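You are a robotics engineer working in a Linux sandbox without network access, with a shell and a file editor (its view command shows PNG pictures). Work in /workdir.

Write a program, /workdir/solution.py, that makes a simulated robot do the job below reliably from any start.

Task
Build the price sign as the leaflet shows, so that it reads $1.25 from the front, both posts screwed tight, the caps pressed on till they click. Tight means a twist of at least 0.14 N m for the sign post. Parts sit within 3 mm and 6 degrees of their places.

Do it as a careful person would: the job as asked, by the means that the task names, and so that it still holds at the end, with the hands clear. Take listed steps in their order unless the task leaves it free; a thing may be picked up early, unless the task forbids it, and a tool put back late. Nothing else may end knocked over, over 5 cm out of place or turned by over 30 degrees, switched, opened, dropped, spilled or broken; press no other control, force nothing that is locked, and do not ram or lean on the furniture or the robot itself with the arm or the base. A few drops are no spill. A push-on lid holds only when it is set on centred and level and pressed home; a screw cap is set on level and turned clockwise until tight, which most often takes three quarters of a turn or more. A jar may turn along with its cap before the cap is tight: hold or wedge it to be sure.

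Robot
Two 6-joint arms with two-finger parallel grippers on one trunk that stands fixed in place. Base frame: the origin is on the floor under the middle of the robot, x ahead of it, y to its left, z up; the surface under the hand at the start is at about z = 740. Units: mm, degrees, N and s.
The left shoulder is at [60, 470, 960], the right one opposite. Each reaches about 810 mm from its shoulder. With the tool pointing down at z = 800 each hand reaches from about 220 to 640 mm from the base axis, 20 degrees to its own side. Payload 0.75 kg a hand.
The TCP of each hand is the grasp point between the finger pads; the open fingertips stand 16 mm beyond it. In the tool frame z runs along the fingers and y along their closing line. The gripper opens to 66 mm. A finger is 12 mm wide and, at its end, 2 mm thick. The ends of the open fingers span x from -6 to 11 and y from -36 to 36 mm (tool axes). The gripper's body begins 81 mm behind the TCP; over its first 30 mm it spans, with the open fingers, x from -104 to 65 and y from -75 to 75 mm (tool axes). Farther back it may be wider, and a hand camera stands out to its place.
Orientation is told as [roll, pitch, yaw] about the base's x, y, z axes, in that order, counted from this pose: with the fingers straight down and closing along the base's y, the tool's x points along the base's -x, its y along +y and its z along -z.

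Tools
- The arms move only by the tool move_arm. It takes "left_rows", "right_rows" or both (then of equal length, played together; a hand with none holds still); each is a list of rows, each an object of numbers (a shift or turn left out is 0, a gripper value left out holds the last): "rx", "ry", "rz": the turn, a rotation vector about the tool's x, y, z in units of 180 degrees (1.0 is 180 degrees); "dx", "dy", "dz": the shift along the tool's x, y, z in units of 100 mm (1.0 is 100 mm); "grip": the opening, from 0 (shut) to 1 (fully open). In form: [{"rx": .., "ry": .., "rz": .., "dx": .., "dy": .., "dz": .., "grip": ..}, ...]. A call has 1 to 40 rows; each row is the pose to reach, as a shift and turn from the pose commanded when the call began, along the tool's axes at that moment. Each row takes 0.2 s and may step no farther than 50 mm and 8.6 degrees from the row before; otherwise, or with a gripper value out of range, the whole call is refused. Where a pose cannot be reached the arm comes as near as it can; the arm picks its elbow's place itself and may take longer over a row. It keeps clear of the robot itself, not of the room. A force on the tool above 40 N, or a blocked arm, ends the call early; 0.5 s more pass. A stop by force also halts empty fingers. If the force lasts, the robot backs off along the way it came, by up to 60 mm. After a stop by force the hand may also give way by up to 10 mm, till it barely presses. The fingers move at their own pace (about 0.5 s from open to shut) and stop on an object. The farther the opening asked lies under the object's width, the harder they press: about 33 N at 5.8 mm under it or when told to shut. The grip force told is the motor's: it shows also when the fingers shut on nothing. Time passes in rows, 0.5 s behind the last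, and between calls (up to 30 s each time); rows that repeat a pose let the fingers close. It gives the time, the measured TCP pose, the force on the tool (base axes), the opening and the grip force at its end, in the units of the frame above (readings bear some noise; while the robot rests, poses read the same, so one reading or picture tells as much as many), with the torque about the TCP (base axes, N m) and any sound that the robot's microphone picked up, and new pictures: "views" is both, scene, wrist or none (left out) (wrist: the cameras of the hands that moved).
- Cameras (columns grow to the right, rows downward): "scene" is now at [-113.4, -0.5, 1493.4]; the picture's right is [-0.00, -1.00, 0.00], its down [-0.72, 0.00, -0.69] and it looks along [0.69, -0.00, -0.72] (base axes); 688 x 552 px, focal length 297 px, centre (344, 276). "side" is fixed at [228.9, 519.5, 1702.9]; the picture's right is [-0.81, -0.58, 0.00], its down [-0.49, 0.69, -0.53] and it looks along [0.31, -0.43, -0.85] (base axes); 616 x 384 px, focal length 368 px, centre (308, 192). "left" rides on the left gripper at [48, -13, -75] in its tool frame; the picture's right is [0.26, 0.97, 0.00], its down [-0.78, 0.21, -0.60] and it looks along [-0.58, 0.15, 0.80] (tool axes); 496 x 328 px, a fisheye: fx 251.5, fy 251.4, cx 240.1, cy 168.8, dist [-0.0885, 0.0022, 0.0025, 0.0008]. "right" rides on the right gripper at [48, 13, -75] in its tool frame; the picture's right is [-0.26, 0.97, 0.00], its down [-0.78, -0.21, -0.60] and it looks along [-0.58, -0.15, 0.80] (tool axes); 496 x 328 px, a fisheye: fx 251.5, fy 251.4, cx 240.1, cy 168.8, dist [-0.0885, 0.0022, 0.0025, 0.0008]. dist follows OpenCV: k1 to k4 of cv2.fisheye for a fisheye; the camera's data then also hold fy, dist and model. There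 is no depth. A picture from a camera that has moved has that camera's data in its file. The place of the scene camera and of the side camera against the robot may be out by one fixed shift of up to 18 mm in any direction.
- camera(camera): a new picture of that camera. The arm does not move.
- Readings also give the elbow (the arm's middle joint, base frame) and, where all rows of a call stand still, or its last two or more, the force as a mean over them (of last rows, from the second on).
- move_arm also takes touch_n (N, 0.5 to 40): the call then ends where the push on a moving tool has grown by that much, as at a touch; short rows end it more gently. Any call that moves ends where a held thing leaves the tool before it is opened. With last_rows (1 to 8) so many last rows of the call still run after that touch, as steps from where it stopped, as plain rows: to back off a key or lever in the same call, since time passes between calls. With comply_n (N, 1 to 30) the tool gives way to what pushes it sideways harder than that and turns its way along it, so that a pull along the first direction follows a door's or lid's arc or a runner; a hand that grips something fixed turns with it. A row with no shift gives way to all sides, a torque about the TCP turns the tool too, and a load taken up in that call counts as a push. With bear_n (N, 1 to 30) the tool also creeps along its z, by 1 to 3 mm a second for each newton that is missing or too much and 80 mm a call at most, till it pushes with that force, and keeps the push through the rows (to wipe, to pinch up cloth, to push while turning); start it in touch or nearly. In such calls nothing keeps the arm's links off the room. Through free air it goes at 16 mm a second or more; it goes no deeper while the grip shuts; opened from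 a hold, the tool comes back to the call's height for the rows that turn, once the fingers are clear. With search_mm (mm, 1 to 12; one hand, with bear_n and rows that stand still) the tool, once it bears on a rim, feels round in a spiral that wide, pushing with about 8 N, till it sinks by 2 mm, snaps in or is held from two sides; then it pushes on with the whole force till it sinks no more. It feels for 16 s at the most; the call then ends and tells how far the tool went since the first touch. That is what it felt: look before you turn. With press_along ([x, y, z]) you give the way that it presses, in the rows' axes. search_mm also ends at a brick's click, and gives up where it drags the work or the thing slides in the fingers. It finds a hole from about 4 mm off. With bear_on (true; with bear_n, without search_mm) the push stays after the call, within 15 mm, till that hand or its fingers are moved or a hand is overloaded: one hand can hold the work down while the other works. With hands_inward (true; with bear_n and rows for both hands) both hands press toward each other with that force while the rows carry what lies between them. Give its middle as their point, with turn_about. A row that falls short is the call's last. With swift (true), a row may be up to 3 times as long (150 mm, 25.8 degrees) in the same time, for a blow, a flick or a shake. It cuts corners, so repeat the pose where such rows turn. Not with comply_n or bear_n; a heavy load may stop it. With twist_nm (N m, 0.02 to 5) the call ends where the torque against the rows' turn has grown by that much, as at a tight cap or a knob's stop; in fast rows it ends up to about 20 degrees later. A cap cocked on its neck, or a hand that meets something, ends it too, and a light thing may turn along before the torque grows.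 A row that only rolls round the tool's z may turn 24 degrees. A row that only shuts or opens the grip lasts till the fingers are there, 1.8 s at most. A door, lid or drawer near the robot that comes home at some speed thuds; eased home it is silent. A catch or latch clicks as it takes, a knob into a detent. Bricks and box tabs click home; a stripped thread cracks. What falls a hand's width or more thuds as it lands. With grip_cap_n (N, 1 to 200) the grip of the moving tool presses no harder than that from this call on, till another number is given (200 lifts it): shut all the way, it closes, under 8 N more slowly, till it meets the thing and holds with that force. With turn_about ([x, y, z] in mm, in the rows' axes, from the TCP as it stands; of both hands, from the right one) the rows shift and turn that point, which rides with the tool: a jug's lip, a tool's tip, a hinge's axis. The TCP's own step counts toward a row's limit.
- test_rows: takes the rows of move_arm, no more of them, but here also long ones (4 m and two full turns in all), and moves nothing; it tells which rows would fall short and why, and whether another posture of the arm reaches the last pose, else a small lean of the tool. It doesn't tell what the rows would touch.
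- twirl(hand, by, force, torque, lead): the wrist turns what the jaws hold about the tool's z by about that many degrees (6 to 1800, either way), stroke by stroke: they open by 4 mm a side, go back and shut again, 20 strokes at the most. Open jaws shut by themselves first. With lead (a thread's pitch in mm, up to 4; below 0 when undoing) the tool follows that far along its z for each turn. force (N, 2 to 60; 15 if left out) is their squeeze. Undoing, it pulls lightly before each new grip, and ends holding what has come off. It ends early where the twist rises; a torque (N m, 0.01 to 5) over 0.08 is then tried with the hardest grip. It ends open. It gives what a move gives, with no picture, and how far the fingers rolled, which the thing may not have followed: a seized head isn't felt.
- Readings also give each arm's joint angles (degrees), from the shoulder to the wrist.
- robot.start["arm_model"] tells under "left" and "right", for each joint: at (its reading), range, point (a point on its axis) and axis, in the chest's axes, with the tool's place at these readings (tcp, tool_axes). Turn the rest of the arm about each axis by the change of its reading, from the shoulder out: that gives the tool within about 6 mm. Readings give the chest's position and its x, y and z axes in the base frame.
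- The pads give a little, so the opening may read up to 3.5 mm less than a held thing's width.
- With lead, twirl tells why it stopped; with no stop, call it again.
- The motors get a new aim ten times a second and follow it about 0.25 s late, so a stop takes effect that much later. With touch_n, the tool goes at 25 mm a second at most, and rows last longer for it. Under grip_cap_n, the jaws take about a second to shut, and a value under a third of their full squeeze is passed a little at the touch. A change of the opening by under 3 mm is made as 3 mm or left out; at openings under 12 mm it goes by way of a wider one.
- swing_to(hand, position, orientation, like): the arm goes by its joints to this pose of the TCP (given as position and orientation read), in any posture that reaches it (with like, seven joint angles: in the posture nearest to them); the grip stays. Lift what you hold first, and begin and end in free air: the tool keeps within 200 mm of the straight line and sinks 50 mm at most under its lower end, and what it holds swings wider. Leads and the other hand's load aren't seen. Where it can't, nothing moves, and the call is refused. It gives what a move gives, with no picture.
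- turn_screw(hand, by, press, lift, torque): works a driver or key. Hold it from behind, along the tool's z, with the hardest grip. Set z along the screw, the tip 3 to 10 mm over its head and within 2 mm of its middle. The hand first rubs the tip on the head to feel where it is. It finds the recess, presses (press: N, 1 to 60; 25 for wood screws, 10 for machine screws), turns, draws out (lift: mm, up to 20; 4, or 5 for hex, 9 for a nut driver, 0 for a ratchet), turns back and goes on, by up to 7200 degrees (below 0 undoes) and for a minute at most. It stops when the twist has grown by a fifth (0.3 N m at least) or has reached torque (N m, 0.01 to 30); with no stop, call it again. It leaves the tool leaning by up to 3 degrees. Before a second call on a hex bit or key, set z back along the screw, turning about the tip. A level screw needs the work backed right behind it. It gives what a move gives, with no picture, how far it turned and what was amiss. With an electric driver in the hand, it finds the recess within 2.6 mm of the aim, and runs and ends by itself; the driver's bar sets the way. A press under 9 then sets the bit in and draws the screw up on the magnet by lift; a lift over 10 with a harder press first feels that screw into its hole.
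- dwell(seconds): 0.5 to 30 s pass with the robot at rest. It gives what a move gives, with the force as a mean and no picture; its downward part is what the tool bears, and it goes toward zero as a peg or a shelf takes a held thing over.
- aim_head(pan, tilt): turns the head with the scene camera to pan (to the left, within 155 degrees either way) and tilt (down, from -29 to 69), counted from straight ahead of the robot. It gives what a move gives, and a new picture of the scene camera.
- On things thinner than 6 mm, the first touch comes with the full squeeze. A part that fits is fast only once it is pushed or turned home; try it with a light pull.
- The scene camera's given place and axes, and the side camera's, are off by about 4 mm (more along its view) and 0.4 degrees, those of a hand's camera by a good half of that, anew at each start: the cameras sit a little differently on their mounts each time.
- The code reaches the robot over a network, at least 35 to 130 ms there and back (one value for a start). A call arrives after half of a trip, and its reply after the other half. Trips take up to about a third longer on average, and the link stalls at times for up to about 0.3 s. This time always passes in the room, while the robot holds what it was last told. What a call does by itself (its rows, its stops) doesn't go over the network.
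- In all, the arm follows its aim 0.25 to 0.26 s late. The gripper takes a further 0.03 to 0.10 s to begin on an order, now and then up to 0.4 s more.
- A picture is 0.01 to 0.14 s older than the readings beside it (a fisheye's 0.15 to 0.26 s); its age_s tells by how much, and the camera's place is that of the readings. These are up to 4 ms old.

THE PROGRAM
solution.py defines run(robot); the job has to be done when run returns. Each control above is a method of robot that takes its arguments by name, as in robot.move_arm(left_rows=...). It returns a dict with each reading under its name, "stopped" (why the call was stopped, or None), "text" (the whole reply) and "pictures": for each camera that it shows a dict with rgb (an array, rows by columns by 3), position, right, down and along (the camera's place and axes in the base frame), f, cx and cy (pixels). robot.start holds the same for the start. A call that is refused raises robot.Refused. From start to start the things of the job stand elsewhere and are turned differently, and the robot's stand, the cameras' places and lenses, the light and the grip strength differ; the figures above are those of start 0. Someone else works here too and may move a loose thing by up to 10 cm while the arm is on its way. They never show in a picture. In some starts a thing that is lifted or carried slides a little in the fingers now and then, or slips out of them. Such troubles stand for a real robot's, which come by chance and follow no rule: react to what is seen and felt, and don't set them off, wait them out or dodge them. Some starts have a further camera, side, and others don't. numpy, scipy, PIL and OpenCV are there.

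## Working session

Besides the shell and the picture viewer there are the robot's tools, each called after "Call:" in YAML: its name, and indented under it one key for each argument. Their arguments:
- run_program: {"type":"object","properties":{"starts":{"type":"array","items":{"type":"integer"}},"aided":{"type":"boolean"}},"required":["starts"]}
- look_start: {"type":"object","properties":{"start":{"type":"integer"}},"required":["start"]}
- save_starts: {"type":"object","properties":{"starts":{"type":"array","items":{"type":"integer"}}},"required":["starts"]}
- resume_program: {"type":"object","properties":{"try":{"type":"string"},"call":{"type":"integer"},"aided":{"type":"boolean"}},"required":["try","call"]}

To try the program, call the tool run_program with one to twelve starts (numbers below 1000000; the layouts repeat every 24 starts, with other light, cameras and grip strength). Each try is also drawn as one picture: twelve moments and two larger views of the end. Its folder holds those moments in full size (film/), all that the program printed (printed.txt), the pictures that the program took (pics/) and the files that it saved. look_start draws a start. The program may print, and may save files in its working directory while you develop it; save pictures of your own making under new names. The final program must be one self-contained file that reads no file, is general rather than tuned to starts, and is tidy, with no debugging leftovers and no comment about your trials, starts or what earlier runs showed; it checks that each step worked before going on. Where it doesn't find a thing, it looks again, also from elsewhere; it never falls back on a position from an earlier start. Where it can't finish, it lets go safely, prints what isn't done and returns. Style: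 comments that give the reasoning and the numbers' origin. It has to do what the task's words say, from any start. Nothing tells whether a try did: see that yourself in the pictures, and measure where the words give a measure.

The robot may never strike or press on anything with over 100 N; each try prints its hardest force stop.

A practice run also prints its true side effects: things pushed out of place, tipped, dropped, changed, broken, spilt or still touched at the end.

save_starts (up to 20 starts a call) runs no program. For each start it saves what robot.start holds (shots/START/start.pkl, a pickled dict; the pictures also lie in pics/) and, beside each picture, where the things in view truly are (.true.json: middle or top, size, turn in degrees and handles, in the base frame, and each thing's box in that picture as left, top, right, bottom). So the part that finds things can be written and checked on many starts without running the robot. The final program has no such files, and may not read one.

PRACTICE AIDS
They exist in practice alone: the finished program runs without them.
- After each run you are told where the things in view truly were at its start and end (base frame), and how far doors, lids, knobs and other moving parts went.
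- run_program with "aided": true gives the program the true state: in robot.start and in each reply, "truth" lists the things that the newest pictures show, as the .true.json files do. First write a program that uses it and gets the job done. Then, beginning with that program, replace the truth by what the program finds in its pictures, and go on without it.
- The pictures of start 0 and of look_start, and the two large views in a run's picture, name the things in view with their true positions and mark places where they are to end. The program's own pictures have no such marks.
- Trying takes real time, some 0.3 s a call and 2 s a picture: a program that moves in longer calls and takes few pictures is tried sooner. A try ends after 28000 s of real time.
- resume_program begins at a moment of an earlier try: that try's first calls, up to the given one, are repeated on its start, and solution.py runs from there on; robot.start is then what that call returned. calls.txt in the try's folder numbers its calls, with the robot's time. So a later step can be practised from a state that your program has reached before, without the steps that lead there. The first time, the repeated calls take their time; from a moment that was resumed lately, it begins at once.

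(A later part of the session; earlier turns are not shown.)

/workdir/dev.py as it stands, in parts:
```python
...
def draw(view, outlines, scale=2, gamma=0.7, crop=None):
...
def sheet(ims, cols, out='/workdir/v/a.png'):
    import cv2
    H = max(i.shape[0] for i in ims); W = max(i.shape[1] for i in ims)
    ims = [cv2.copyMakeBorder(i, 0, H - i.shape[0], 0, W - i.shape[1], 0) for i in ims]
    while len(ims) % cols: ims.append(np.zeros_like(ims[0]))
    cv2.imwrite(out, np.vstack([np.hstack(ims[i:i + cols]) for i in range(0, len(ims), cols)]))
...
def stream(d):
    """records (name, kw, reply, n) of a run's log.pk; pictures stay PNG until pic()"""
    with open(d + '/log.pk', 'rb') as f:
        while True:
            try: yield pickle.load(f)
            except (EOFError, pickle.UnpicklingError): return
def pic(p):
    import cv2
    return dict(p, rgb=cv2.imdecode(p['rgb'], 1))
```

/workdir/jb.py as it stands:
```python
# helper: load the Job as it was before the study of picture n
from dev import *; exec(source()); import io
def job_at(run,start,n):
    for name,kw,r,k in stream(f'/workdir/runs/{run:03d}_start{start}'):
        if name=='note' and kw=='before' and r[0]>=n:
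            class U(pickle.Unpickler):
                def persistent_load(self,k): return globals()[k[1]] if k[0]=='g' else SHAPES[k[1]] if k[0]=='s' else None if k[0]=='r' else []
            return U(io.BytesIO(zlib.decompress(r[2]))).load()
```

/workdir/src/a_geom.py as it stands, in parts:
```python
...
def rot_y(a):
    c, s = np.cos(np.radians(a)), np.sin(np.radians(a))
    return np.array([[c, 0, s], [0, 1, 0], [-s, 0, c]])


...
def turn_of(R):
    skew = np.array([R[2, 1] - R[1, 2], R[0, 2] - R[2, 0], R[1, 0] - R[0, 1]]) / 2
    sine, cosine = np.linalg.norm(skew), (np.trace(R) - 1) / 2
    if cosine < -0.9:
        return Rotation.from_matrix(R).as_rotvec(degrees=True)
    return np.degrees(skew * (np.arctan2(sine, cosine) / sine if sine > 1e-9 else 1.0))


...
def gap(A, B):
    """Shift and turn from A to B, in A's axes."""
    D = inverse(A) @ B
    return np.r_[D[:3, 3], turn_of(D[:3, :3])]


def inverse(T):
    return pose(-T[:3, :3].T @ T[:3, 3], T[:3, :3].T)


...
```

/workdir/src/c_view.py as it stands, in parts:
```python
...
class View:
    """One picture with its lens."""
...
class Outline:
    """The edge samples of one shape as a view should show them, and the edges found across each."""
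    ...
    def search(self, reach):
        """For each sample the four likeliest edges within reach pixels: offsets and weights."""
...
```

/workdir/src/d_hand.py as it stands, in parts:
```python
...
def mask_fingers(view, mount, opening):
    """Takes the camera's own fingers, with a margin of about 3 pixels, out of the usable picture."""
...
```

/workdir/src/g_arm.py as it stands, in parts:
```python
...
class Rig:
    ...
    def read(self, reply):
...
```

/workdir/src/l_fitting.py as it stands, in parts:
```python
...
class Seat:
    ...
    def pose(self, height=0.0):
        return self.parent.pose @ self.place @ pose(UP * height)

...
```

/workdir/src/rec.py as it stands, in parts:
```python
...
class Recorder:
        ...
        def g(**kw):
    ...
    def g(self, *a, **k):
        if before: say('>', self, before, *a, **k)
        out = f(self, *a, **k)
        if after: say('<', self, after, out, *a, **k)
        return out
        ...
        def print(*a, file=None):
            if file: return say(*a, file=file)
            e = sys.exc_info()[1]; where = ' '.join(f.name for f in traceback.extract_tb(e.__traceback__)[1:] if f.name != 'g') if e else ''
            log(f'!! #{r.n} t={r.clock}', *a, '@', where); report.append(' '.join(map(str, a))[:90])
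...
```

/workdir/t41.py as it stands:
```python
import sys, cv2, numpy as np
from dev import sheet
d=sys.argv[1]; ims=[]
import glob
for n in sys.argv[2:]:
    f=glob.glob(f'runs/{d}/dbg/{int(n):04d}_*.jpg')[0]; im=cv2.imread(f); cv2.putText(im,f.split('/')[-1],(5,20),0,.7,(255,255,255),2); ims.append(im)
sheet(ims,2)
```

```bash
cd /workdir && for s in 60 62 64 67 70 71 63 68 69; do echo "-- $s"; awk '/== the header/{p=1} /== the foot/{p=0} p' runs/020_start$s/log.txt | grep ">take\|<take\|check_hold\|slide \|nudge\|is_home" | sed -E 's/ sd [^F]*F/ F/; s/ w [0-9.]+$//; s/est .*//; s/#[0-9]+ (t=[0-9.]+ )?//' | cut -c1-90 | tr -s ' ' | head -22; done
```

```text
-- 60
 >take ('left', 'header card', array([ 0., 0., 71.]), 0, 30, '
 >take ('left', 'header card', array([ 0., 0., 71.]), 0, 30, '
 <take (2.7, '[1.45 0.08 2.81 0.46 0.71 0.15]')
 check_hold [0.68 0.54 16.25 0.39 0.02 0.17] F [-0.1, 0.4, 3.0]
 slide [0.42 -1.39 16.95 -0.14 -0.28 -0.22] F [5.2, -8.0, 0.1]
 slide [1.83 -3.56 10.77 -0.31 -0.68 -0.92] F [-1.0, 0.0, 12.4]
 check_hold [0.78 -2.97 11.03 -0.24 0.20 -0.78] F [-2.0, -0.2, 13.6]
 nudge [-1.04 3.42 3.14 0.43 0.02 1.18] F [1.4, -1.5, 2.6]
 check_hold [-0.51 1.81 2.84 -0.57 -0.16 0.46] F [0.3, -0.8, 2.9]
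 <is_home ('header card', np.True_, '[-0.17 0.37 0.12 -0.61 0.18 -0.20]', '
-- 62
 >take ('left', 'header card', array([ 0., 0., 71.]), 0, 30, '
 <take (2.8, '[0.55 -0.03 -0.68 0.34 0.15 0.11]')
 check_hold [1.50 2.72 13.98 1.28 0.30 0.92] F [-0.2, -0.9, 3.9]
 slide [0.37 0.05 18.76 -0.01 0.07 -0.10] F [4.7, -8.6, -0.3]
 check_hold [0.34 -1.04 19.03 -1.06 -0.12 -0.64] F [3.5, -7.5, -1.1]
 slide [0.56 0.48 17.23 0.27 0.04 0.24] F [-4.1, 7.3, -1.9]
 check_hold [0.91 1.21 17.31 0.96 0.11 0.52] F [-3.8, 7.6, -2.4]
 slide [-0.12 -0.40 19.25 -0.02 -0.21 0.07] F [3.7, -9.0, -0.3]
 slide [-0.23 0.34 12.83 0.32 0.29 -0.02] F [-0.5, -1.4, 2.7]
 slide [-0.03 0.55 4.27 0.15 0.21 -0.02] F [1.0, -0.8, 2.9]
 check_hold [0.23 1.34 3.87 0.20 0.32 0.45] F [0.7, -1.0, 3.2]
 <is_home ('header card', np.True_, '[-0.31 -0.06 0.29 3.89 0.03 -0.28]', '
-- 64
 >take ('left', 'header card', array([-25., 0., 71.]), 180, -30, '
 <take (2.8, '[-2.05 0.43 2.51 -2.53 -4.61 -0.58]')
 check_hold [0.69 -0.28 18.60 0.02 -0.04 0.07] F [0.3, -1.1, 4.1]
 slide [1.07 -0.08 15.37 -0.09 -0.14 0.27] F [0.4, -1.1, 3.8]
 slide [0.10 -2.67 6.16 -0.18 -0.14 -0.02] F [0.7, -2.2, 2.7]
 check_hold [-0.32 -2.65 5.98 0.11 0.10 0.17] F [0.3, -2.0, 3.7]
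 <is_home ('header card', np.True_, '[0.13 -0.09 0.94 -4.95 0.18 0.07]', '
-- 67
 >take ('left', 'header card', array([ 0., 0., 71.]), 0, 30, '
 <take (2.8, '[-0.36 0.08 -1.01 0.38 0.59 0.04]')
 check_hold [0.65 -0.38 16.18 0.05 0.32 0.17] F [0.9, -0.6, 3.2]
 slide [1.18 -0.46 16.00 -0.08 -0.08 0.14] F [5.4, -8.1, -0.7]
 slide [0.91 0.26 3.27 -0.11 -0.19 0.26] F [-0.4, -1.0, 2.7]
 check_hold [0.17 0.22 3.22 -0.03 -0.24 0.23] F [0.6, 0.0, 2.9]
 <is_home ('header card', np.True_, '[0.70 0.76 0.94 5.87 0.25 0.17]', '
-- 70
 >take ('left', 'header card', array([ 0., 0., 71.]), 0, 30, '
 <take (2.8, '[0.14 0.10 -0.77 0.49 0.23 -0.04]')
 check_hold [-0.35 -0.66 16.51 0.51 0.14 -0.73] F [0.8, -0.8, 4.6]
 slide [1.04 0.58 14.33 0.04 -0.08 -0.10] F [3.6, -5.9, 0.4]
 slide [0.63 0.86 5.47 0.01 -0.29 0.10] F [1.0, -0.9, 4.0]
 check_hold [-0.15 0.56 5.20 -0.26 -0.14 0.24] F [1.7, -0.5, 2.9]
 <is_home ('header card', np.True_, '[0.49 0.81 0.09 -0.08 0.26 0.28]', '
-- 71
 >take ('left', 'header card', array([ 0., 0., 71.]), 0, 15, '
 <take (2.7, '[0.44 0.16 -0.59 0.36 0.35 0.19]')
 check_hold [0.47 1.23 17.69 -0.16 -0.18 0.28] F [0.6, -0.2, 2.7]
 slide [1.66 0.60 13.38 -0.17 -0.19 0.29] F [1.2, -0.5, 2.5]
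 slide [0.99 1.04 8.37 0.05 -0.22 0.03] F [-0.8, 0.8, 8.0]
 check_hold [0.71 1.80 5.67 0.19 -0.02 0.20] F [1.4, 0.1, 3.5]
 <is_home ('header card', np.True_, '[0.32 1.47 0.08 -0.48 0.21 0.10]', '
-- 63
 >take ('left', 'header card', array([-25., 0., 71.]), 180, -30, '
 <take (2.7, '[-0.97 0.01 1.73 -2.32 -8.74 -0.79]')
 check_hold [-2.21 -2.88 18.38 -0.26 0.30 -0.16] F [-0.6, -1.5, 3.3]
 slide [1.51 0.29 19.57 0.04 -0.41 0.20] F [-0.1, -1.0, 1.4]
 check_hold [1.50 0.34 19.19 0.04 -0.58 0.25] F [-0.3, -0.7, 1.2]
 slide [0.83 -1.46 12.31 0.13 0.09 -0.02] F [-1.5, 1.3, 1.4]
 slide [2.41 -2.10 12.04 -0.19 -0.82 -0.33] F [1.7, -6.1, 7.2]
 check_hold [1.46 -1.99 11.44 0.10 -0.45 -0.27] F [2.5, -6.4, 6.9]
 nudge [0.81 1.22 11.01 -0.50 -0.53 0.47] F [-1.3, -3.2, 11.7]
 check_hold [-1.06 0.44 11.07 -0.55 0.56 0.48] F [-1.3, -1.4, 12.2]
 nudge [3.00 -1.56 11.56 -0.13 -0.51 -0.91] F [-2.9, -0.5, 12.7]
 check_hold [5.90 3.67 11.24 3.55 -0.27 -0.37] F [-3.2, -0.3, 12.1]
 slide [0.37 0.73 19.71 -0.07 -0.09 -0.17] F [4.4, -8.9, -0.6]
 check_hold [-4.06 -5.04 20.23 -3.34 -0.02 -0.54] F [4.1, -7.5, -0.6]
 slide [0.11 0.83 17.83 -0.20 0.09 0.10] F [-2.9, 7.4, -1.8]
 check_hold [0.29 0.29 17.61 -0.28 0.05 -0.04] F [-2.4, 6.8, -1.2]
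 slide [0.15 -1.17 14.96 -0.04 -0.13 -0.26] F [-0.2, -0.4, 2.8]
 slide [2.57 -2.15 11.33 -0.21 -0.90 -0.47] F [-1.3, -0.7, 10.6]
 check_hold [4.39 1.80 11.12 2.56 -0.05 -0.46] F [0.3, -0.6, 10.3]
 nudge [-4.23 -0.94 4.39 0.23 0.07 0.46] F [2.8, -2.5, 3.4]
 check_hold [-2.81 -0.76 4.44 0.04 0.04 0.33] F [2.2, -2.7, 3.7]
 <is_home ('header card', np.True_, '[-0.59 -0.05 0.65 -4.17 -0.13 -0.12]', '
-- 68
 >take ('left', 'header card', array([-25., 0., 71.]), 180, -30, '
 <take (2.8, '[-0.38 0.41 0.56 -2.45 -6.07 -0.46]')
 check_hold [1.71 0.70 14.03 0.25 0.04 -0.10] F [-1.9, 3.6, -0.1]
 slide [-0.25 0.81 18.04 -0.03 -0.06 0.20] F [3.8, -6.4, -3.3]
 check_hold [-4.05 -3.18 18.54 -2.36 0.43 -0.09] F [4.2, -5.7, -3.1]
 slide [-0.79 1.40 15.06 0.21 0.41 0.64] F [-4.1, 8.6, -1.2]
 check_hold [-1.51 0.99 15.91 -0.02 0.72 0.72] F [-4.4, 7.9, -3.0]
 slide [0.09 -0.17 18.37 -0.17 0.13 0.01] F [2.8, -6.7, -1.9]
 slide [0.97 0.44 14.17 0.17 0.05 -0.03] F [1.5, -1.3, 3.0]
 slide [4.24 -1.07 12.08 -0.21 -0.89 -0.40] F [-0.4, -1.8, 11.5]
 check_hold [5.46 2.63 11.25 2.28 -0.23 -0.13] F [-0.4, -2.1, 11.2]
 slide [0.30 -0.93 18.18 -0.04 -0.19 -0.05] F [4.0, -9.0, -0.1]
 check_hold [-2.77 -4.26 18.39 -2.36 0.50 -0.37] F [4.2, -8.9, -0.8]
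 slide [-0.24 1.11 16.85 0.15 -0.03 0.18] F [-3.8, 8.3, -1.9]
 check_hold [-0.17 0.69 16.91 -0.00 -0.05 0.19] F [-3.3, 7.2, -1.7]
 slide [0.05 -0.31 14.13 -0.19 -0.13 -0.03] F [0.6, -0.3, 3.3]
 slide [3.47 -3.24 12.06 -0.37 -0.90 -0.69] F [-0.4, -1.9, 11.4]
 check_hold [5.75 0.36 11.54 2.19 -0.76 -0.55] F [0.4, -3.3, 12.0]
 slide [0.19 -0.31 18.93 -0.13 -0.04 0.05] F [3.7, -9.5, -0.6]
 check_hold [-3.23 -4.10 19.20 -2.52 0.59 -0.28] F [4.7, -7.3, -1.3]
 slide [-0.10 0.46 17.17 -0.16 0.23 0.11] F [-3.7, 7.3, -2.1]
 check_hold [3.25 3.42 17.07 2.02 -0.28 0.22] F [-3.3, 6.6, -2.1]
-- 69
 >take ('left', 'header card', array([-25., 0., 71.]), 0, 30, '
 <take (2.9, '[0.06 0.02 -1.09 0.19 1.44 -0.05]')
 check_hold [0.35 0.94 14.06 0.59 0.03 -0.28] F [1.4, -1.8, 2.4]
 slide [1.05 -0.35 20.94 0.02 -0.19 0.19] F [1.9, -0.3, -6.3]
 check_hold [1.21 -0.33 21.65 -0.13 -0.26 0.17] F [1.0, -0.8, -6.3]
 slide [-0.87 -0.78 16.64 -0.02 0.22 -0.09] F [0.3, -2.0, 3.7]
 check_hold [-0.87 -0.66 16.16 -0.02 0.28 -0.16] F [-0.7, -0.7, 3.0]
 slide [-0.40 -0.18 15.18 0.02 0.09 -0.19] F [2.9, -3.7, 2.5]
 slide [2.66 -2.45 10.54 -0.55 -0.83 -0.16] F [-0.5, 0.0, 12.4]
 check_hold [1.93 -1.24 10.01 -0.42 -0.11 -0.13] F [-0.7, 0.5, 12.1]
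 nudge [0.03 0.47 10.28 -0.33 -0.66 0.14] F [-3.6, 2.2, 13.4]
 check_hold [-0.75 0.81 10.11 -0.33 -0.03 0.20] F [-2.1, 2.0, 13.5]
 nudge [6.01 -4.79 10.78 -0.77 -1.23 -0.41] F [1.9, -1.8, 11.6]
 check_hold [4.67 -5.21 10.17 -0.88 -0.13 -0.32] F [1.8, -1.0, 10.8]
 slide [0.84 0.05 20.65 -0.11 -0.06 -0.00] F [1.2, 0.1, -6.8]
 check_hold [1.46 0.76 21.13 0.08 -0.08 -0.23] F [1.8, -0.6, -5.9]
 slide [-0.04 0.45 17.50 -0.06 -0.05 -0.03] F [1.4, 0.0, 4.0]
 check_hold [-0.50 0.81 16.62 -0.09 0.03 0.07] F [0.4, -0.8, 3.1]
 slide [0.26 -1.23 13.61 -0.25 0.14 0.06] F [-1.9, 2.4, 1.4]
 slide [3.33 -1.41 9.98 -0.39 -0.63 0.13] F [-0.1, -1.6, 12.6]
 check_hold [2.63 -1.11 9.96 -0.38 -0.04 0.16] F [0.5, -2.4, 11.9]
 nudge [-0.57 0.67 10.31 -0.48 -0.80 0.00] F [0.9, -1.4, 12.2]
```

```bash
cd /workdir && awk '/== the header/{p=1} /== the foot/{p=0} p' runs/020_start68/log.txt | grep -v "relax\|anchor" | cut -c1-175 | sed -n 8,34p
```

```text
 <watch #679 t=1067.0 (array([-291.7 ,   18.02,   81.49]), array([ 0.86,  0.23, -0.46]))
    look #681 l: base 1.00/54 d3.5, head* 0.90/80 d2.3, cap 1.00/7 d0.3, Grail 0.70/62 d0.1
    look #682 r: base 0.96/37 d0.2, Grail 0.78/140 d0.2, tile 0.87/19 d0.1, tile 0.75/39 d0.1, cap 0.93/15 d0.1, cap 0.94/32 d0.2, post 0.84/25 d0.2, head* 0.94/110 d9.2, Trai
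 >enter #685 t=1104.4 left header card 11.0 6
    look #687 l: base 1.00/83 d0.8, head* 0.88/68 d6.6, Grail 0.89/50 d0.2
    look #688 r: base 0.79/37 d0.1, Grail 0.75/123 d0.2, tile 0.88/19 d0.0, tile 0.72/37 d0.1, cap 0.95/10 d0.1, cap 0.94/32 d0.1, post 0.73/26 d0.1, head* 0.85/106 d7.8, Trai
     check_hold #688 [1.71 0.70 14.03 0.25 0.04 -0.10] sd [1.06 0.50 0.32] F [-1.9, 3.6, -0.1] w 2.8
     slide #689 [-0.25 0.81 18.04 -0.03 -0.06 0.20] sd  F [3.8, -6.4, -3.3] w 2.8
    look #691 l: base 1.00/85 d0.2, Grail 0.95/50 d0.2, head* 0.89/70 d8.5
    look #692 r: base 0.86/37 d0.1, head* 0.72/107 d5.2, Grail 0.78/130 d0.2, tile 0.93/19 d0.0, tile 0.72/37 d0.1, cap 0.92/13 d0.0, cap 0.91/32 d0.1, post 0.80/25 d0.1, Trai
     check_hold #692 [-4.05 -3.18 18.54 -2.36 0.43 -0.09] sd [0.69 0.23 0.29] F [4.2, -5.7, -3.1] w 2.8
     slide #693 [-0.79 1.40 15.06 0.21 0.41 0.64] sd  F [-4.1, 8.6, -1.2] w 2.8
    look #695 l: base 1.00/88 d0.2, head* 0.90/76 d1.4, Grail 1.00/50 d0.2
    look #696 r: base 0.85/37 d0.1, Grail 0.75/135 d0.2, tile 0.93/19 d0.0, tile 0.74/38 d0.0, cap 0.86/14 d0.0, cap 0.97/32 d0.0, post 0.76/25 d0.0, head* 0.72/104 d1.5, Trai
     check_hold #696 [-1.51 0.99 15.91 -0.02 0.72 0.72] sd [0.62 0.19 0.28] F [-4.4, 7.9, -3.0] w 2.8
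     slide #697 [0.09 -0.17 18.37 -0.17 0.13 0.01] sd  F [2.8, -6.7, -1.9] w 2.8
     slide #698 [0.97 0.44 14.17 0.17 0.05 -0.03] sd  F [1.5, -1.3, 3.0] w 2.8
     slide #699 [4.24 -1.07 12.08 -0.21 -0.89 -0.40] sd  F [-0.4, -1.8, 11.5] w 2.8
    look #701 l: base 1.00/79 d0.5, head* 0.91/67 d3.4, Grail 0.94/52 d0.0
    look #702 r: base 0.86/38 d0.0, Grail 0.78/120 d0.1, tile 0.88/19 d0.0, tile 0.70/38 d0.1, cap 0.95/10 d0.0, cap 1.00/32 d0.0, post 0.92/25 d0.0, head* 0.83/105 d5.8, Trai
     check_hold #702 [5.46 2.63 11.25 2.28 -0.23 -0.13] sd [1.08 0.51 0.31] F [-0.4, -2.1, 11.2] w 2.8
     slide #703 [0.30 -0.93 18.18 -0.04 -0.19 -0.05] sd  F [4.0, -9.0, -0.1] w 2.8
    look #705 l: base 0.99/76 d0.4, head* 0.90/81 d6.7, Grail 0.78/64 d0.1
    look #706 r: base 0.89/38 d0.0, head* 0.74/116 d3.4, Grail 0.79/134 d0.1, tile 0.91/19 d0.0, tile 0.76/38 d0.1, cap 1.00/10 d0.0, cap 0.97/32 d0.0, post 0.79/24 d0.0, Trai
     check_hold #706 [-2.77 -4.26 18.39 -2.36 0.50 -0.37] sd [0.64 0.21 0.28] F [4.2, -8.9, -0.8] w 2.8
     slide #707 [-0.24 1.11 16.85 0.15 -0.03 0.18] sd  F [-3.8, 8.3, -1.9] w 2.8
    look #709 l: base 1.00/76 d0.3, head* 0.90/78 d0.9, Grail 0.95/49 d0.1
```

```bash
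cd /workdir && python t41.py 020_start68 687 688 691 692
```

```text
(no output)
```

View /workdir/v/a.png

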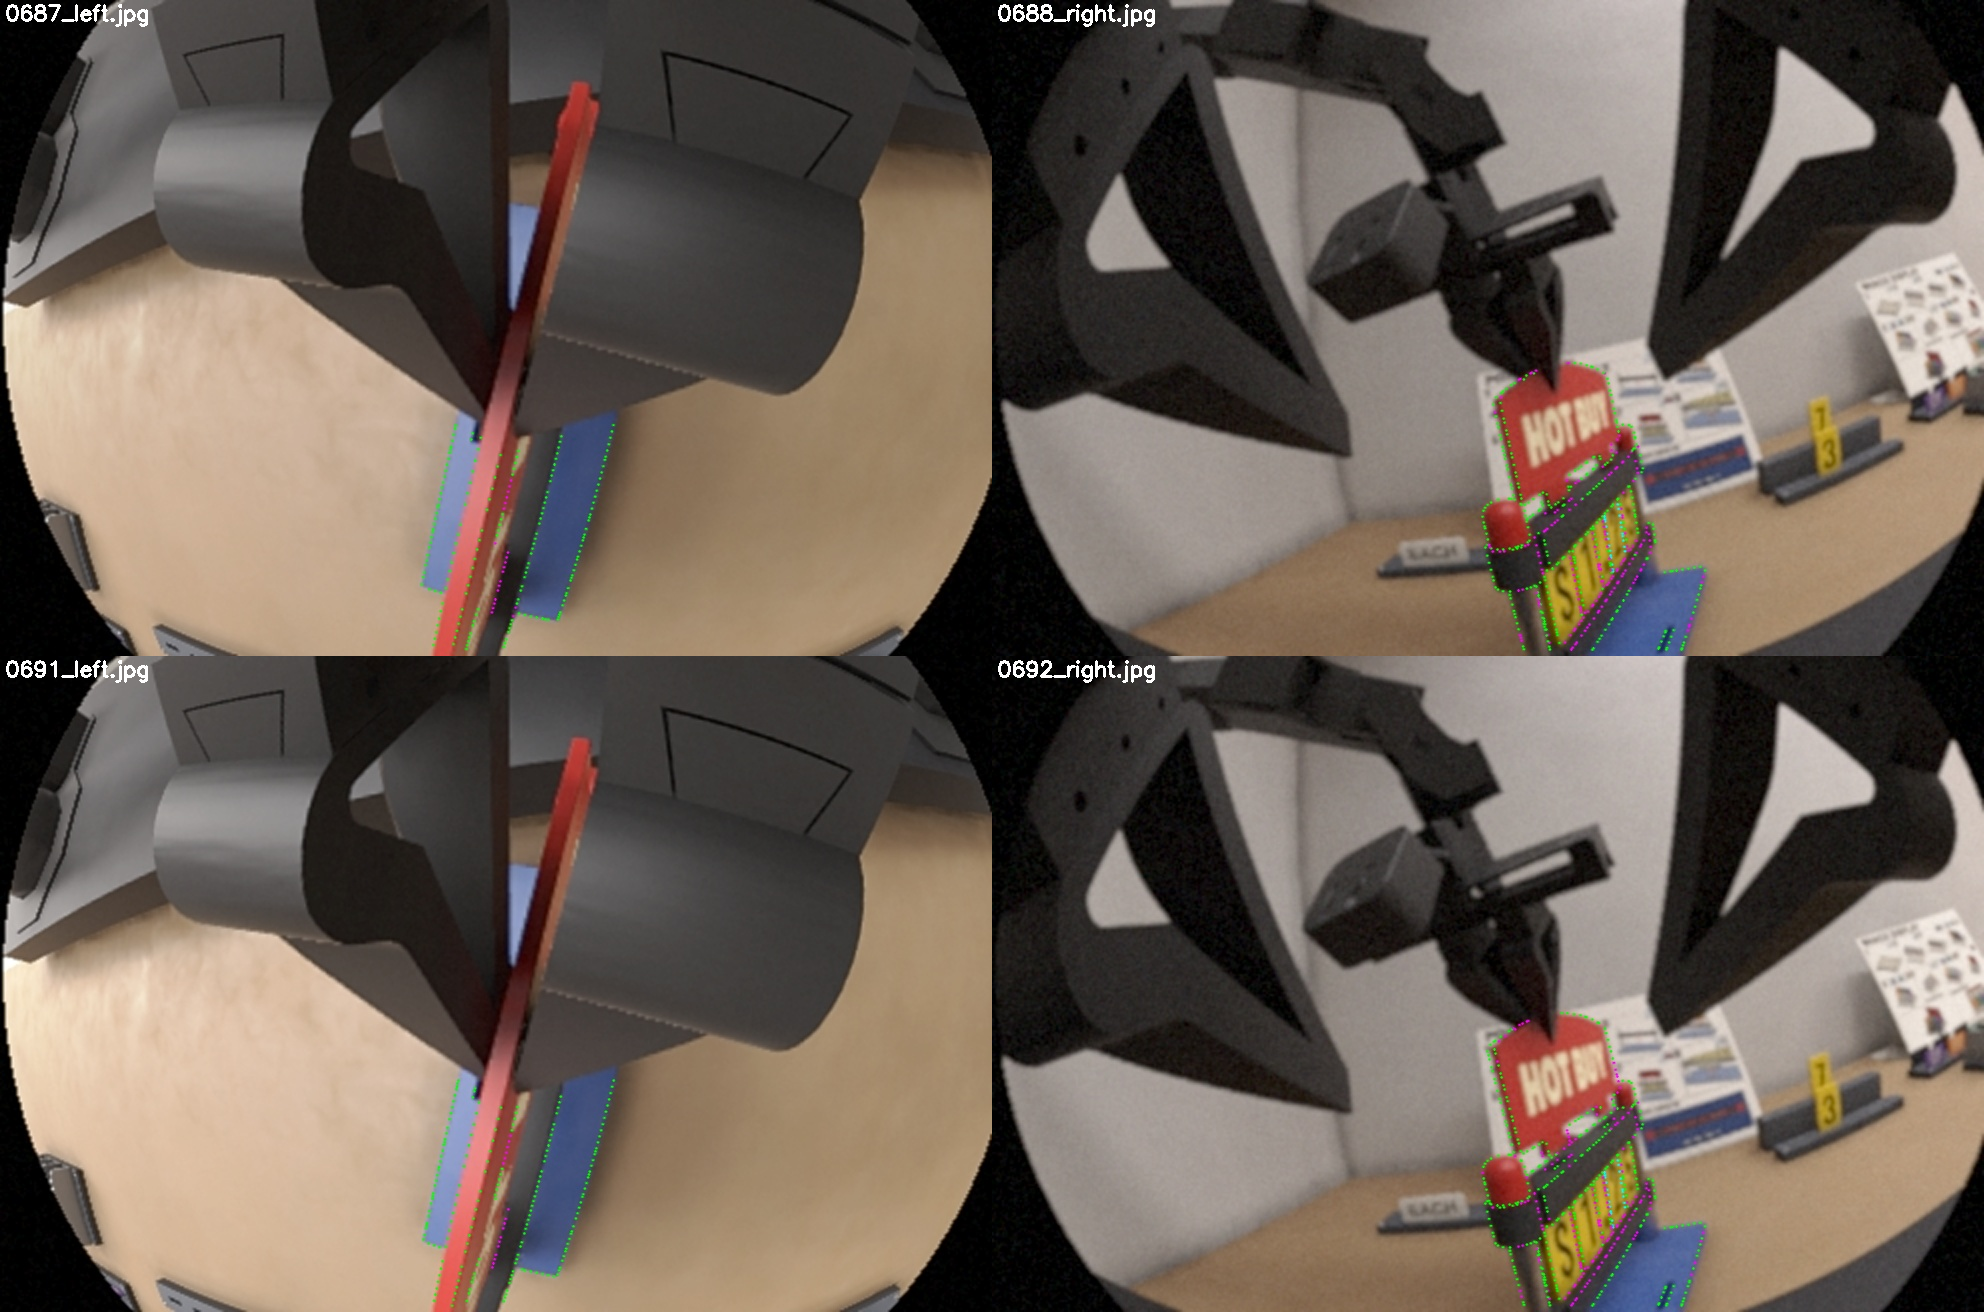

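```bash
cd /workdir && cat src/c_view.py | sed -n 60,191p; cat > t75.py <<'E'
exec(open('jb.py').read()); import cv2
run,s=int(sys.argv[1]),int(sys.argv[2]); ims=[]
for n in map(int,sys.argv[3:]):
    R=job_at(run,s,n)
    for name,kw,r,k in stream(f'runs/{run:03d}_start{s}'):
        if name=='camera' and k==n: hand=kw['camera']; view=View(pic(r['pictures'][hand])); break
    arm=R.arms[hand]; mask_fingers(view,arm.camera.place,arm.opening); card=R.left.held; g=R.left.hold
    seat=card.place@g.place; print(gap(pose(),seat))
    ideal=pose((seat[0,3],0,seat[2,3]),rot_y(turn_of(seat[:3,:3])[1]))@inverse(g.place)
    for P in (card.place,ideal):
        o=Outline(view,card.shape,inverse(arm.camera.pose)@R.left.pose@P,[]).search(3)
        c=o.pixels.mean(0); ims.append(draw(view,[o],6,.6,(max(c[0]-50,0),max(c[1]-70,0),100,140))[::-1,::-1])
sheet(ims,4)
E
python t75.py 20 68 687 691
```

```text
    def sees(self, pixels):
        u, v = np.round(pixels).astype(int).T
        inside = (u >= 0) & (u < self.width) & (v >= 0) & (v < self.height)
        return inside & self.usable[np.clip(v, 0, self.height - 1), np.clip(u, 0, self.width - 1)]

    def sample(self, image, pixels):
        pixels = pixels.astype(np.float32)
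        return cv2.remap(image, pixels[..., 0], pixels[..., 1], cv2.INTER_LINEAR, borderMode=cv2.BORDER_REPLICATE)


class Outline:
    """The edge samples of one shape as a view should show them, and the edges found across each."""

    def __init__(self, view, shape, place, hiders=(), spacing=3.0):
        """place and the hiders' places are poses in the camera's frame."""
        self.view = view
        found = shape.seen_from(inverse(place)[:3, 3])
        P = carry(place, found[:, :3])
        pixels = view.project(P)
        keep = (P[:, 2] > 5) & view.sees(pixels)
        for other, where in ((shape, place), *hiders):
            back = inverse(where)
            keep[keep] = ~other.hides(back[:3, 3], carry(back, P[keep]), -0.25 if other is shape else 0.4)
        along = view.project(P + found[:, 3:6] @ place[:3, :3].T * 0.1) - pixels
        keep &= length(along) * 10 * length(P) / view.f[0] > 0.2  # an edge seen end-on has no direction
        # One sample to a cell, as close neighbours tell the same.
        index = np.flatnonzero(keep)
        index = index[np.argsort(found[index, 10], kind="stable")]
        cells = np.floor(pixels[index] / spacing).astype(int)
        index = index[np.unique(cells[:, 0] * 4096 + cells[:, 1], return_index=True)[1]]
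        found, P, self.pixels, along = found[index], P[index], pixels[index], unit(along[index])
        normal = np.c_[along[:, 1], -along[:, 0]]
        outward = view.project(P + found[:, 6:9] @ place[:3, :3].T * 0.1) - self.pixels
        self.normal = normal * np.where(np.sum(normal * outward, 1) < 0, -1, 1)[:, None]
        self.points, self.stuff, self.kind = found[:, :3], found[:, 9].astype(int), found[:, 10].astype(int)
        # Pixels along the normal for each mm and degree that the shape moves in its own axes.
        slope = np.stack([np.sum((view.project(P + axis * 0.1) - self.pixels) * self.normal, 1) * 10
                          for axis in place[:3, :3].T], 1)
        self.slope = np.c_[slope, np.radians(np.cross(self.points, slope))]

    def search(self, reach):
        """For each sample the four likeliest edges within reach pixels: offsets and weights."""
        n, view = len(self.pixels), self.view
        self.offsets, self.weights = np.zeros((n, 4)), np.zeros((n, 4))
        if not n:
            return self
        steps = np.arange(-reach - 3.5, reach + 3.6, 0.5)
        line = self.pixels[:, None] + steps[None, :, None] * self.normal[:, None]
        side = (self.normal[:, ::-1] * (1, -1))[:, None]
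        light = sum(view.sample(view.light, line + k * side) for k in (-1.2, 0, 1.2)) / 3

        def at(values, by):
            """The values so many pixels outward of each place that is tried for the edge."""
            return values[:, 6 + round(2 * by):len(steps) - 6 + round(2 * by)]

        before, middle, after = (length(at(light, by + 0.5) - at(light, by - 0.5)) for by in (-0.5, 0, 0.5))
        colour = light ** (1 / GAMMA)
        contrast = length(at(colour, 0.5) - at(colour, -0.5)) / np.sqrt(3)
        curve = np.minimum(before - 2 * middle + after, -1e-6)
        offsets = steps[6:-6] + np.clip((before - after) / (4 * curve), -0.25, 0.25)
        weights = ramp(contrast / np.sqrt((at(colour, -1.5) + at(colour, 1.5)).mean(2) / 2 + 25), 0.12, 0.7)
        weights *= (middle >= before) & (middle > after) & view.sees(at(line, 0).reshape(-1, 2)).reshape(n, -1)
        # A bright background washes the colour out of a rim, so the stuff may show only farther in.
        trait = traits(colour)
        weights *= np.maximum(self._agreement(at(trait, -1.5), at(trait, 1.5)),
                              self._agreement(at(trait, -3), at(trait, 1.5)) * 0.6 * (self.kind == 0)[:, None])
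        best = np.argsort(-weights, axis=1)[:, :4]
        self.offsets, self.weights = np.take_along_axis(offsets, best, 1), np.take_along_axis(weights, best, 1)
        return self

    def found(self):
        """The share of the samples that lie on an edge. Creases, which the light may hide, count less;
        a long thing that fits but for its ends lies elsewhere."""
        counts = np.where(self.kind == 0, 1.0, 0.2)
        hit = ramp((self.weights * (np.abs(self.offsets) < 1.0)).max(1), 0.05, 0.25)
        share, ends = hit @ counts / max(counts.sum(), 1.0), counts * (unit(self.slope[:, :3])[:, 0] ** 2 > 0.4)
        return float(min(share, hit @ ends / ends.sum() + 0.25) if ends.sum() > 8 else share)

    def _agreement(self, inside, outside):
        """How well the traits on both sides of an edge suit the sample's stuff and kind."""
        stuff, kind = self.stuff[:, None], self.kind[:, None]
        own_in, own_out = (np.take_along_axis(t, stuff[..., None], 2)[..., 0] for t in (inside, outside))
        # Per stuff: the trait's value from which it is that stuff, and its drop at a clear outline.
        start = np.array([0.0, 0.25, 0.06, -5.0, 4.0, -9.0, -1.75])[stuff]
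        width = np.array([0.12, 0.15, 0.08, 0.35, 0.4, 1.0, 0.12])[stuff]
        drop = np.array([0.12, 0.15, 0.1, 0.25, 0.2, 1.0, 0.1])[stuff]
        is_in, is_out = ramp(own_in, start, start + width), ramp(own_out, start, start + width)
        outline = np.where(stuff == CHROME, 0.7, is_in * (0.15 + 0.85 * ramp(own_in - own_out, 0.2 * drop, drop)))
        crease = 0.5 * is_in * is_out
        hole = is_in * ramp(outside[..., DARK] - inside[..., DARK], 0.05, 0.25)
        return np.choose(kind, [outline, crease, hole])


CLUTTER = 0.08  # the weight of "no edge of mine is here"
EDGE_NOISE = 0.9  # pixels; about twice an edge's scatter, as neighbouring samples err alike


def edge_likelihood(offsets, weights, moved, sigma):
    return weights * np.exp(-0.5 * ((offsets - moved[..., None]) / sigma) ** 2)


def settle(slope, offsets, weights, mean, spread, start, sigmas, noise):
    """Expectation-maximisation: the step x, drawn from (mean, spread), that puts the samples on edges.
    Gives x, its covariance and a score."""
    x, prior = start, np.linalg.inv(spread)
    for sigma in sigmas:
        like = edge_likelihood(offsets, weights, slope @ x, sigma)
        share = like / (CLUTTER + like.sum(1, keepdims=True)) / max(noise, sigma) ** 2
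        firmness = prior + (slope * share.sum(1)[:, None]).T @ slope
        x = np.linalg.solve(firmness, prior @ mean + slope.T @ (share * offsets).sum(1))
    like = edge_likelihood(offsets, weights, slope @ x, sigmas[-1])
    # Neighbouring samples are not independent, so the evidence is counted at a third.
    score = np.log1p(like.sum(1) / CLUTTER).sum() / 3 - 0.5 * (x - mean) @ prior @ (x - mean)
    return x, np.linalg.inv(firmness), score


def best_start(slope, offsets, weights, mean, spread, noise, tries=2500):
    """The best of many random steps from the prior, each of the most promising ones settled first."""
    rng = np.random.default_rng(0)
    steps = rng.standard_normal((tries, len(spread))) * rng.uniform(0.3, 1.3, (tries, 1))
    root = np.linalg.cholesky(spread)
    steps[0] = np.linalg.solve(root, -mean)
    penalty = 0.5 * np.sum(steps ** 2, 1)
    steps = mean + steps @ root.T
    few = rng.permutation(len(slope))[:160]
    like = edge_likelihood(offsets[few], weights[few], steps @ slope[few].T, 2.5).sum(2)
    scores = np.log1p(like / CLUTTER).sum(1) / 3 - penalty
    results = [settle(slope, offsets, weights, mean, spread, steps[i], (3, 2.5, 2, 1.5, 1.2, 1, 0.8, 0.8), noise)
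               for i in {0, *np.argsort(-scores)[:12]}]
    return max(results, key=lambda result: result[2])[0]


[ 0.67 -0.03 -0.64  0.28  0.1   0.13]
[ 1.46 -0.31 -0.45  0.23  0.21 -0.05]
```

View /workdir/v/a.png

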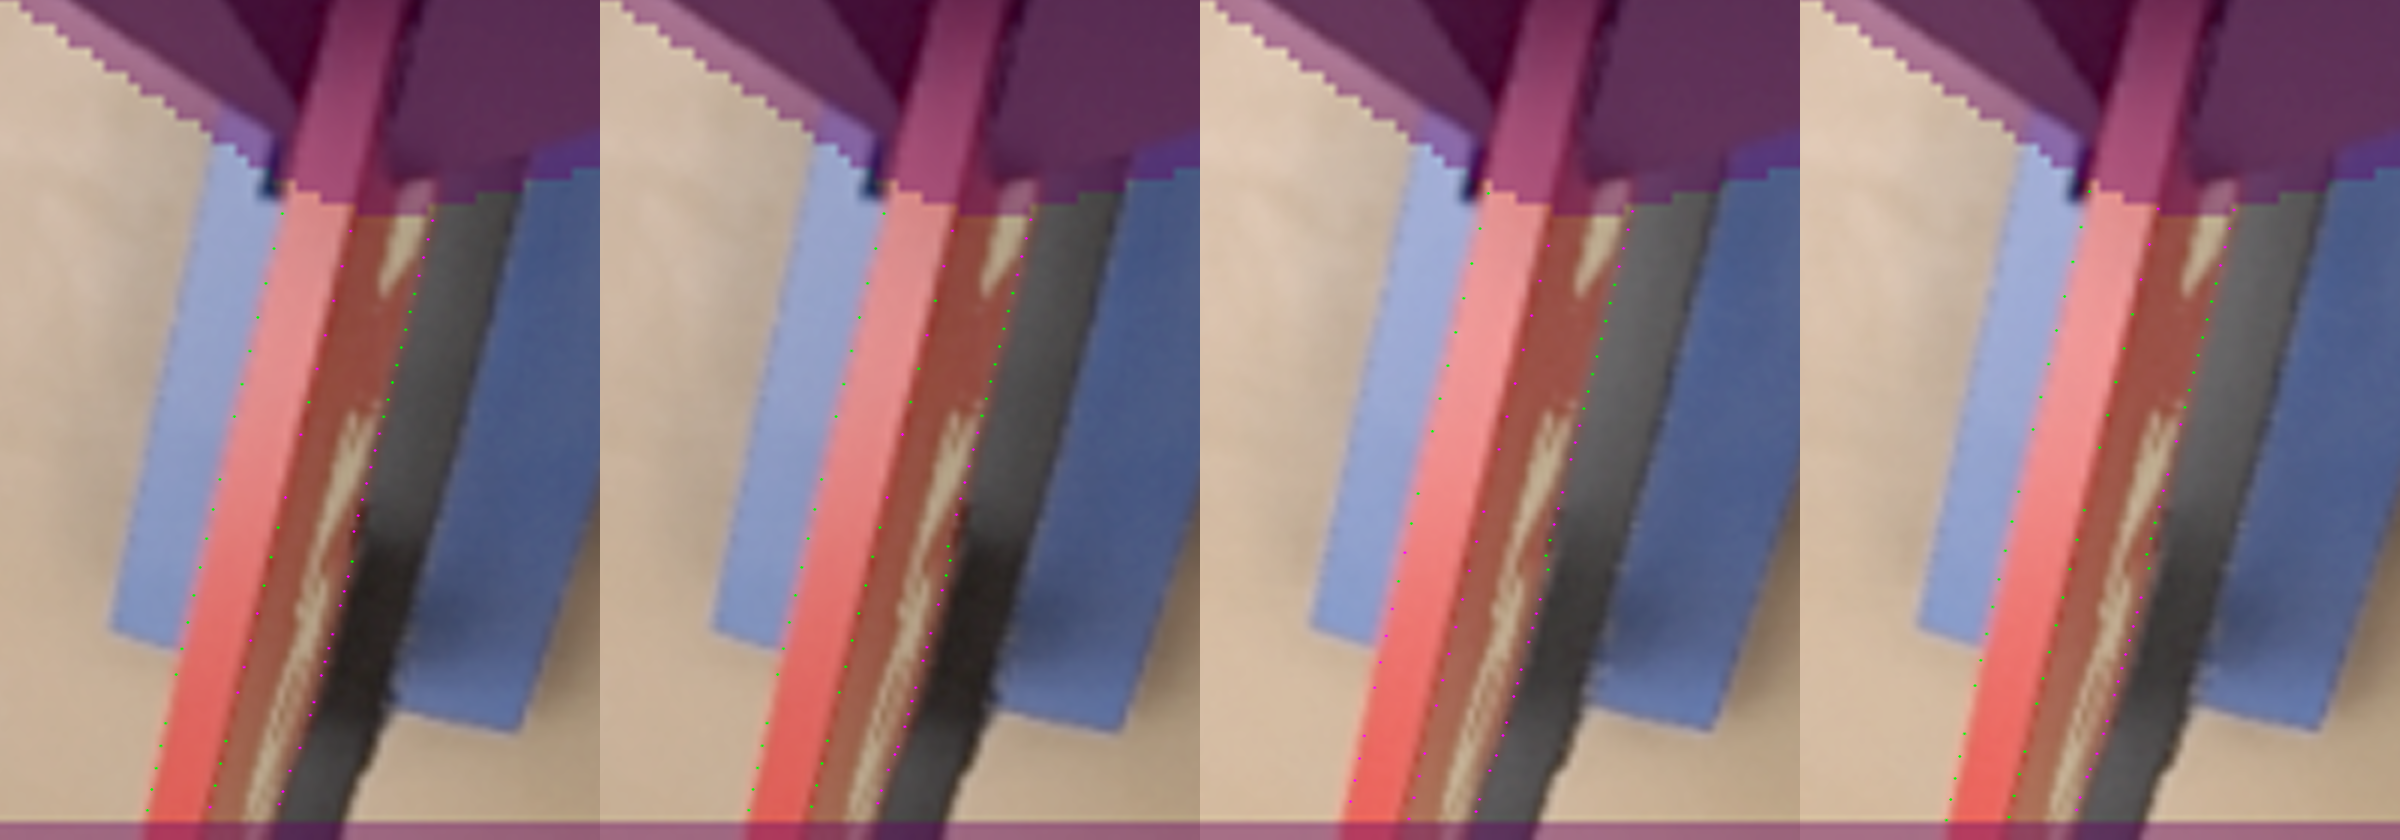

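```bash
cd /workdir && awk '/== the header/{p=1} /== the foot/{p=0} p' runs/020_start69/log.txt | grep "check_hold\|slide \|nudge" | sed -E 's/ sd [^F]*F/ F/; s/ w [0-9.]+$//' | tail -n +21 | tr -s ' ' | cut -c1-80; echo; awk '/== the header/{p=1} /== the foot/{p=0} p' runs/020_start66/log.txt | grep ">take\|<take\|check_hold\|!!\|watch" | sed -E 's/ sd [^F]*F/ F/; s/ w [0-9.]+$//; s/est .*//' | tr -s ' ' | cut -c1-100 | awk 'NR<14 || /take|!!|watch/'; python t41.py 020_start69 852 853 856 857
```

```text
 check_hold #757 [-1.37 0.72 9.88 -0.41 0.02 -0.10] F [0.4, 0.0, 12.9]
 nudge #758 [4.97 -2.67 10.43 -0.45 -0.97 -0.17] F [0.2, -1.0, 11.5]
 check_hold #761 [3.98 -1.85 9.99 -0.01 -0.12 -0.33] F [0.4, -1.2, 10.7]
 nudge #762 [-1.19 0.77 10.18 -0.13 -0.55 0.14] F [-1.0, 1.1, 12.3]
 check_hold #765 [-1.51 0.89 9.87 -0.08 -0.07 0.01] F [-0.1, 0.2, 12.0]
 slide #766 [0.82 -0.73 20.94 -0.18 -0.39 -0.12] F [-0.4, 0.3, -6.0]
 check_hold #769 [1.04 -0.23 21.62 0.14 -0.42 -0.21] F [-0.2, -0.7, -5.8]
 slide #770 [0.91 -0.61 15.84 0.01 -0.03 -0.23] F [-0.3, -0.5, 2.3]
 check_hold #773 [0.30 -0.41 15.10 -0.08 0.20 -0.07] F [0.3, -0.6, 2.1]
 slide #774 [0.37 1.07 13.78 0.08 0.09 0.05] F [2.5, -5.4, 0.7]
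 slide #775 [2.83 -0.17 10.45 -0.39 -0.67 0.18] F [-0.3, -1.1, 9.3]
 check_hold #778 [2.85 -0.14 10.65 -0.67 -0.70 0.37] F [0.2, -0.9, 8.6]
 nudge #779 [-0.44 -0.74 10.13 -0.09 -0.52 -0.83] F [-0.2, -0.7, 11.1]
 check_hold #782 [-0.96 -0.92 9.92 -0.08 -0.09 -0.95] F [-0.3, 0.0, 11.1]
 nudge #783 [4.61 1.91 10.17 -0.18 -0.41 1.79] F [-0.9, 0.8, 10.2]
 check_hold #786 [4.35 2.11 9.92 -0.20 -0.08 1.77] F [-1.4, 0.4, 10.4]
 nudge #787 [-1.51 -4.17 10.19 -0.63 -0.66 -2.43] F [-0.4, -0.4, 11.9]
 check_hold #790 [-2.36 -4.39 10.02 -0.64 -0.00 -2.42] F [-0.7, 0.5, 11.0]
 slide #791 [1.24 -0.18 19.33 -0.10 -0.19 -0.02] F [-3.7, 5.6, -2.9]
 check_hold #794 [1.52 0.60 19.46 0.36 -0.19 -0.16] F [-3.3, 6.1, -1.3]
 slide #795 [0.61 0.73 15.60 -0.05 -0.25 0.07] F [3.3, -5.8, 1.8]
 slide #796 [1.14 0.67 10.16 -0.08 -0.45 0.12] F [-2.1, 1.7, 9.6]
 check_hold #799 [0.64 0.55 9.93 -0.18 -0.07 0.06] F [-2.5, 2.7, 9.7]
 nudge #800 [1.16 -0.05 10.11 -0.09 -0.69 -0.06] F [4.5, -3.5, 11.2]
 check_hold #803 [0.52 0.24 9.85 0.13 -0.14 -0.16] F [3.6, -3.7, 10.7]
 nudge #804 [1.24 0.04 10.09 -0.01 -0.71 0.14] F [2.0, -0.4, 11.2]
 check_hold #807 [0.46 0.07 9.87 -0.01 -0.15 0.12] F [1.9, 0.1, 11.5]
 nudge #808 [0.46 -0.06 10.39 -0.20 -0.46 -0.08] F [3.3, -3.7, 9.0]
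 check_hold #811 [0.31 -0.14 10.12 -0.29 -0.36 -0.02] F [3.9, -3.9, 8.3]
 slide #812 [1.56 -0.17 20.92 -0.26 -0.49 0.04] F [0.4, -0.3, -5.8]
 check_hold #815 [1.45 0.09 20.92 -0.11 -0.38 -0.10] F [1.5, -1.2, -6.2]
 slide #816 [0.01 1.17 15.19 0.16 0.00 0.21] F [0.4, 0.0, 4.8]
 slide #817 [2.53 -0.44 10.24 -0.37 -0.62 -0.12] F [-0.3, -1.4, 9.4]
 check_hold #820 [2.04 -0.32 9.98 -0.51 -0.25 -0.06] F [-0.7, -1.9, 8.5]
 nudge #821 [-0.11 0.82 10.23 -0.37 -0.68 0.11] F [-0.5, -0.4, 11.5]
 check_hold #824 [-0.81 0.72 9.82 -0.39 -0.07 0.10] F [-0.4, -1.2, 12.5]
 nudge #825 [5.33 -0.71 9.92 -0.39 -0.84 -0.18] F [0.8, -3.0, 11.2]
 check_hold #828 [4.02 -0.62 9.77 -0.45 -0.03 -0.14] F [-0.6, -3.0, 10.1]
 nudge #829 [-1.81 1.95 10.66 -0.30 -0.55 0.34] F [-0.5, 3.0, 8.7]
 check_hold #832 [-2.14 1.84 9.73 -0.05 -0.04 0.11] F [-1.2, 3.6, 8.5]
 slide #833 [0.98 0.23 21.40 -0.10 -0.30 0.10] F [0.0, -0.6, -6.5]
 check_hold #836 [0.86 0.45 21.83 0.03 -0.29 0.08] F [0.8, -0.7, -5.5]
 slide #837 [-0.51 -0.30 17.28 -0.27 -0.07 0.24] F [0.5, -1.3, 3.5]
 check_hold #840 [-0.70 -0.16 16.84 -0.22 0.04 0.10] F [-0.2, -1.0, 4.1]
 slide #841 [1.36 -0.30 15.28 0.20 -0.36 -0.36] F [-1.7, 2.7, 1.0]
 slide #842 [2.35 -0.93 10.46 0.01 -0.55 -0.10] F [-0.6, -1.4, 9.4]
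 check_hold #845 [1.67 -0.41 9.94 0.27 -0.29 -0.11] F [-0.8, -1.0, 8.9]
 nudge #846 [-0.76 -1.58 10.07 0.04 -0.49 -0.18] F [-0.8, 3.0, 8.8]
 check_hold #849 [-1.29 -2.18 9.90 0.14 -0.03 -0.29] F [-0.6, 2.7, 7.5]
 nudge #850 [3.16 1.99 9.95 -0.11 -0.30 0.67] F [-2.3, -0.5, 10.5]
 check_hold #853 [2.95 2.08 9.56 0.03 -0.12 0.49] F [-1.9, 0.1, 10.9]
 nudge #854 [-1.63 -6.35 8.35 -0.12 -0.20 -1.11] F [1.7, -2.2, 7.0]
 check_hold #857 [-3.49 -6.66 6.15 -0.37 0.33 -1.06] F [0.2, -1.1, 6.1]

 >take #894 t=1357.7 ('left', 'header card', array([ 0., 0., 71.]), 0, 30, '
 <take #907 t=1377.5 (2.9, '[2.96 0.18 4.72 -3.32 -0.52 1.93]')
 <watch #908 t=1384.1 (array([ -66.39, -128.88, 87.39]), array([-0.01, 0.88, -0.47]))
 check_hold #915 [-0.07 0.33 16.01 -0.11 -0.08 0.04] F [0.1, 0.7, 3.2]
 check_hold #920 [1.78 -1.30 10.14 -0.23 -0.03 -0.62] F [0.0, -1.2, 11.1]
 check_hold #924 [0.90 0.63 10.22 -0.84 0.05 1.03] F [3.5, -5.1, 10.0]
 check_hold #928 [1.01 -2.16 10.21 -0.49 0.05 -1.13] F [-0.3, 1.2, 11.4]
 check_hold #932 [0.52 1.28 10.20 -0.56 0.11 1.64] F [0.1, -0.6, 10.8]
 check_hold #936 [-0.37 2.06 16.98 0.28 -0.18 -0.11] F [1.4, -2.0, -4.5]
 check_hold #941 [0.92 -0.93 10.33 0.22 0.00 -0.74] F [-0.6, 0.4, 11.8]
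 check_hold #945 [0.82 0.63 10.11 -0.04 0.11 0.11] F [1.2, -2.3, 11.8]
 check_hold #949 [0.91 -1.11 10.17 -0.03 0.07 -0.06] F [1.2, -1.2, 12.4]
 check_hold #953 [0.03 1.49 9.98 -1.08 0.02 0.49] F [-2.0, 0.3, 11.7]
!! #1106 t=1592.3 the header card: the header card does not go in @ slot_header enter enter
 >take #1110 t=1595.2 ('left', 'header card', array([ 0., 0., 71.]), 0, 30, '
 <take #1112 t=1597.5 (2.9, '[-1.09 0.15 5.87 -0.14 25.71 -0.01]')
 <watch #1115 t=1608.1 (array([ 27.5 , -116.49, 98.16]), array([-0.21, 0.73, -0.65]))
```

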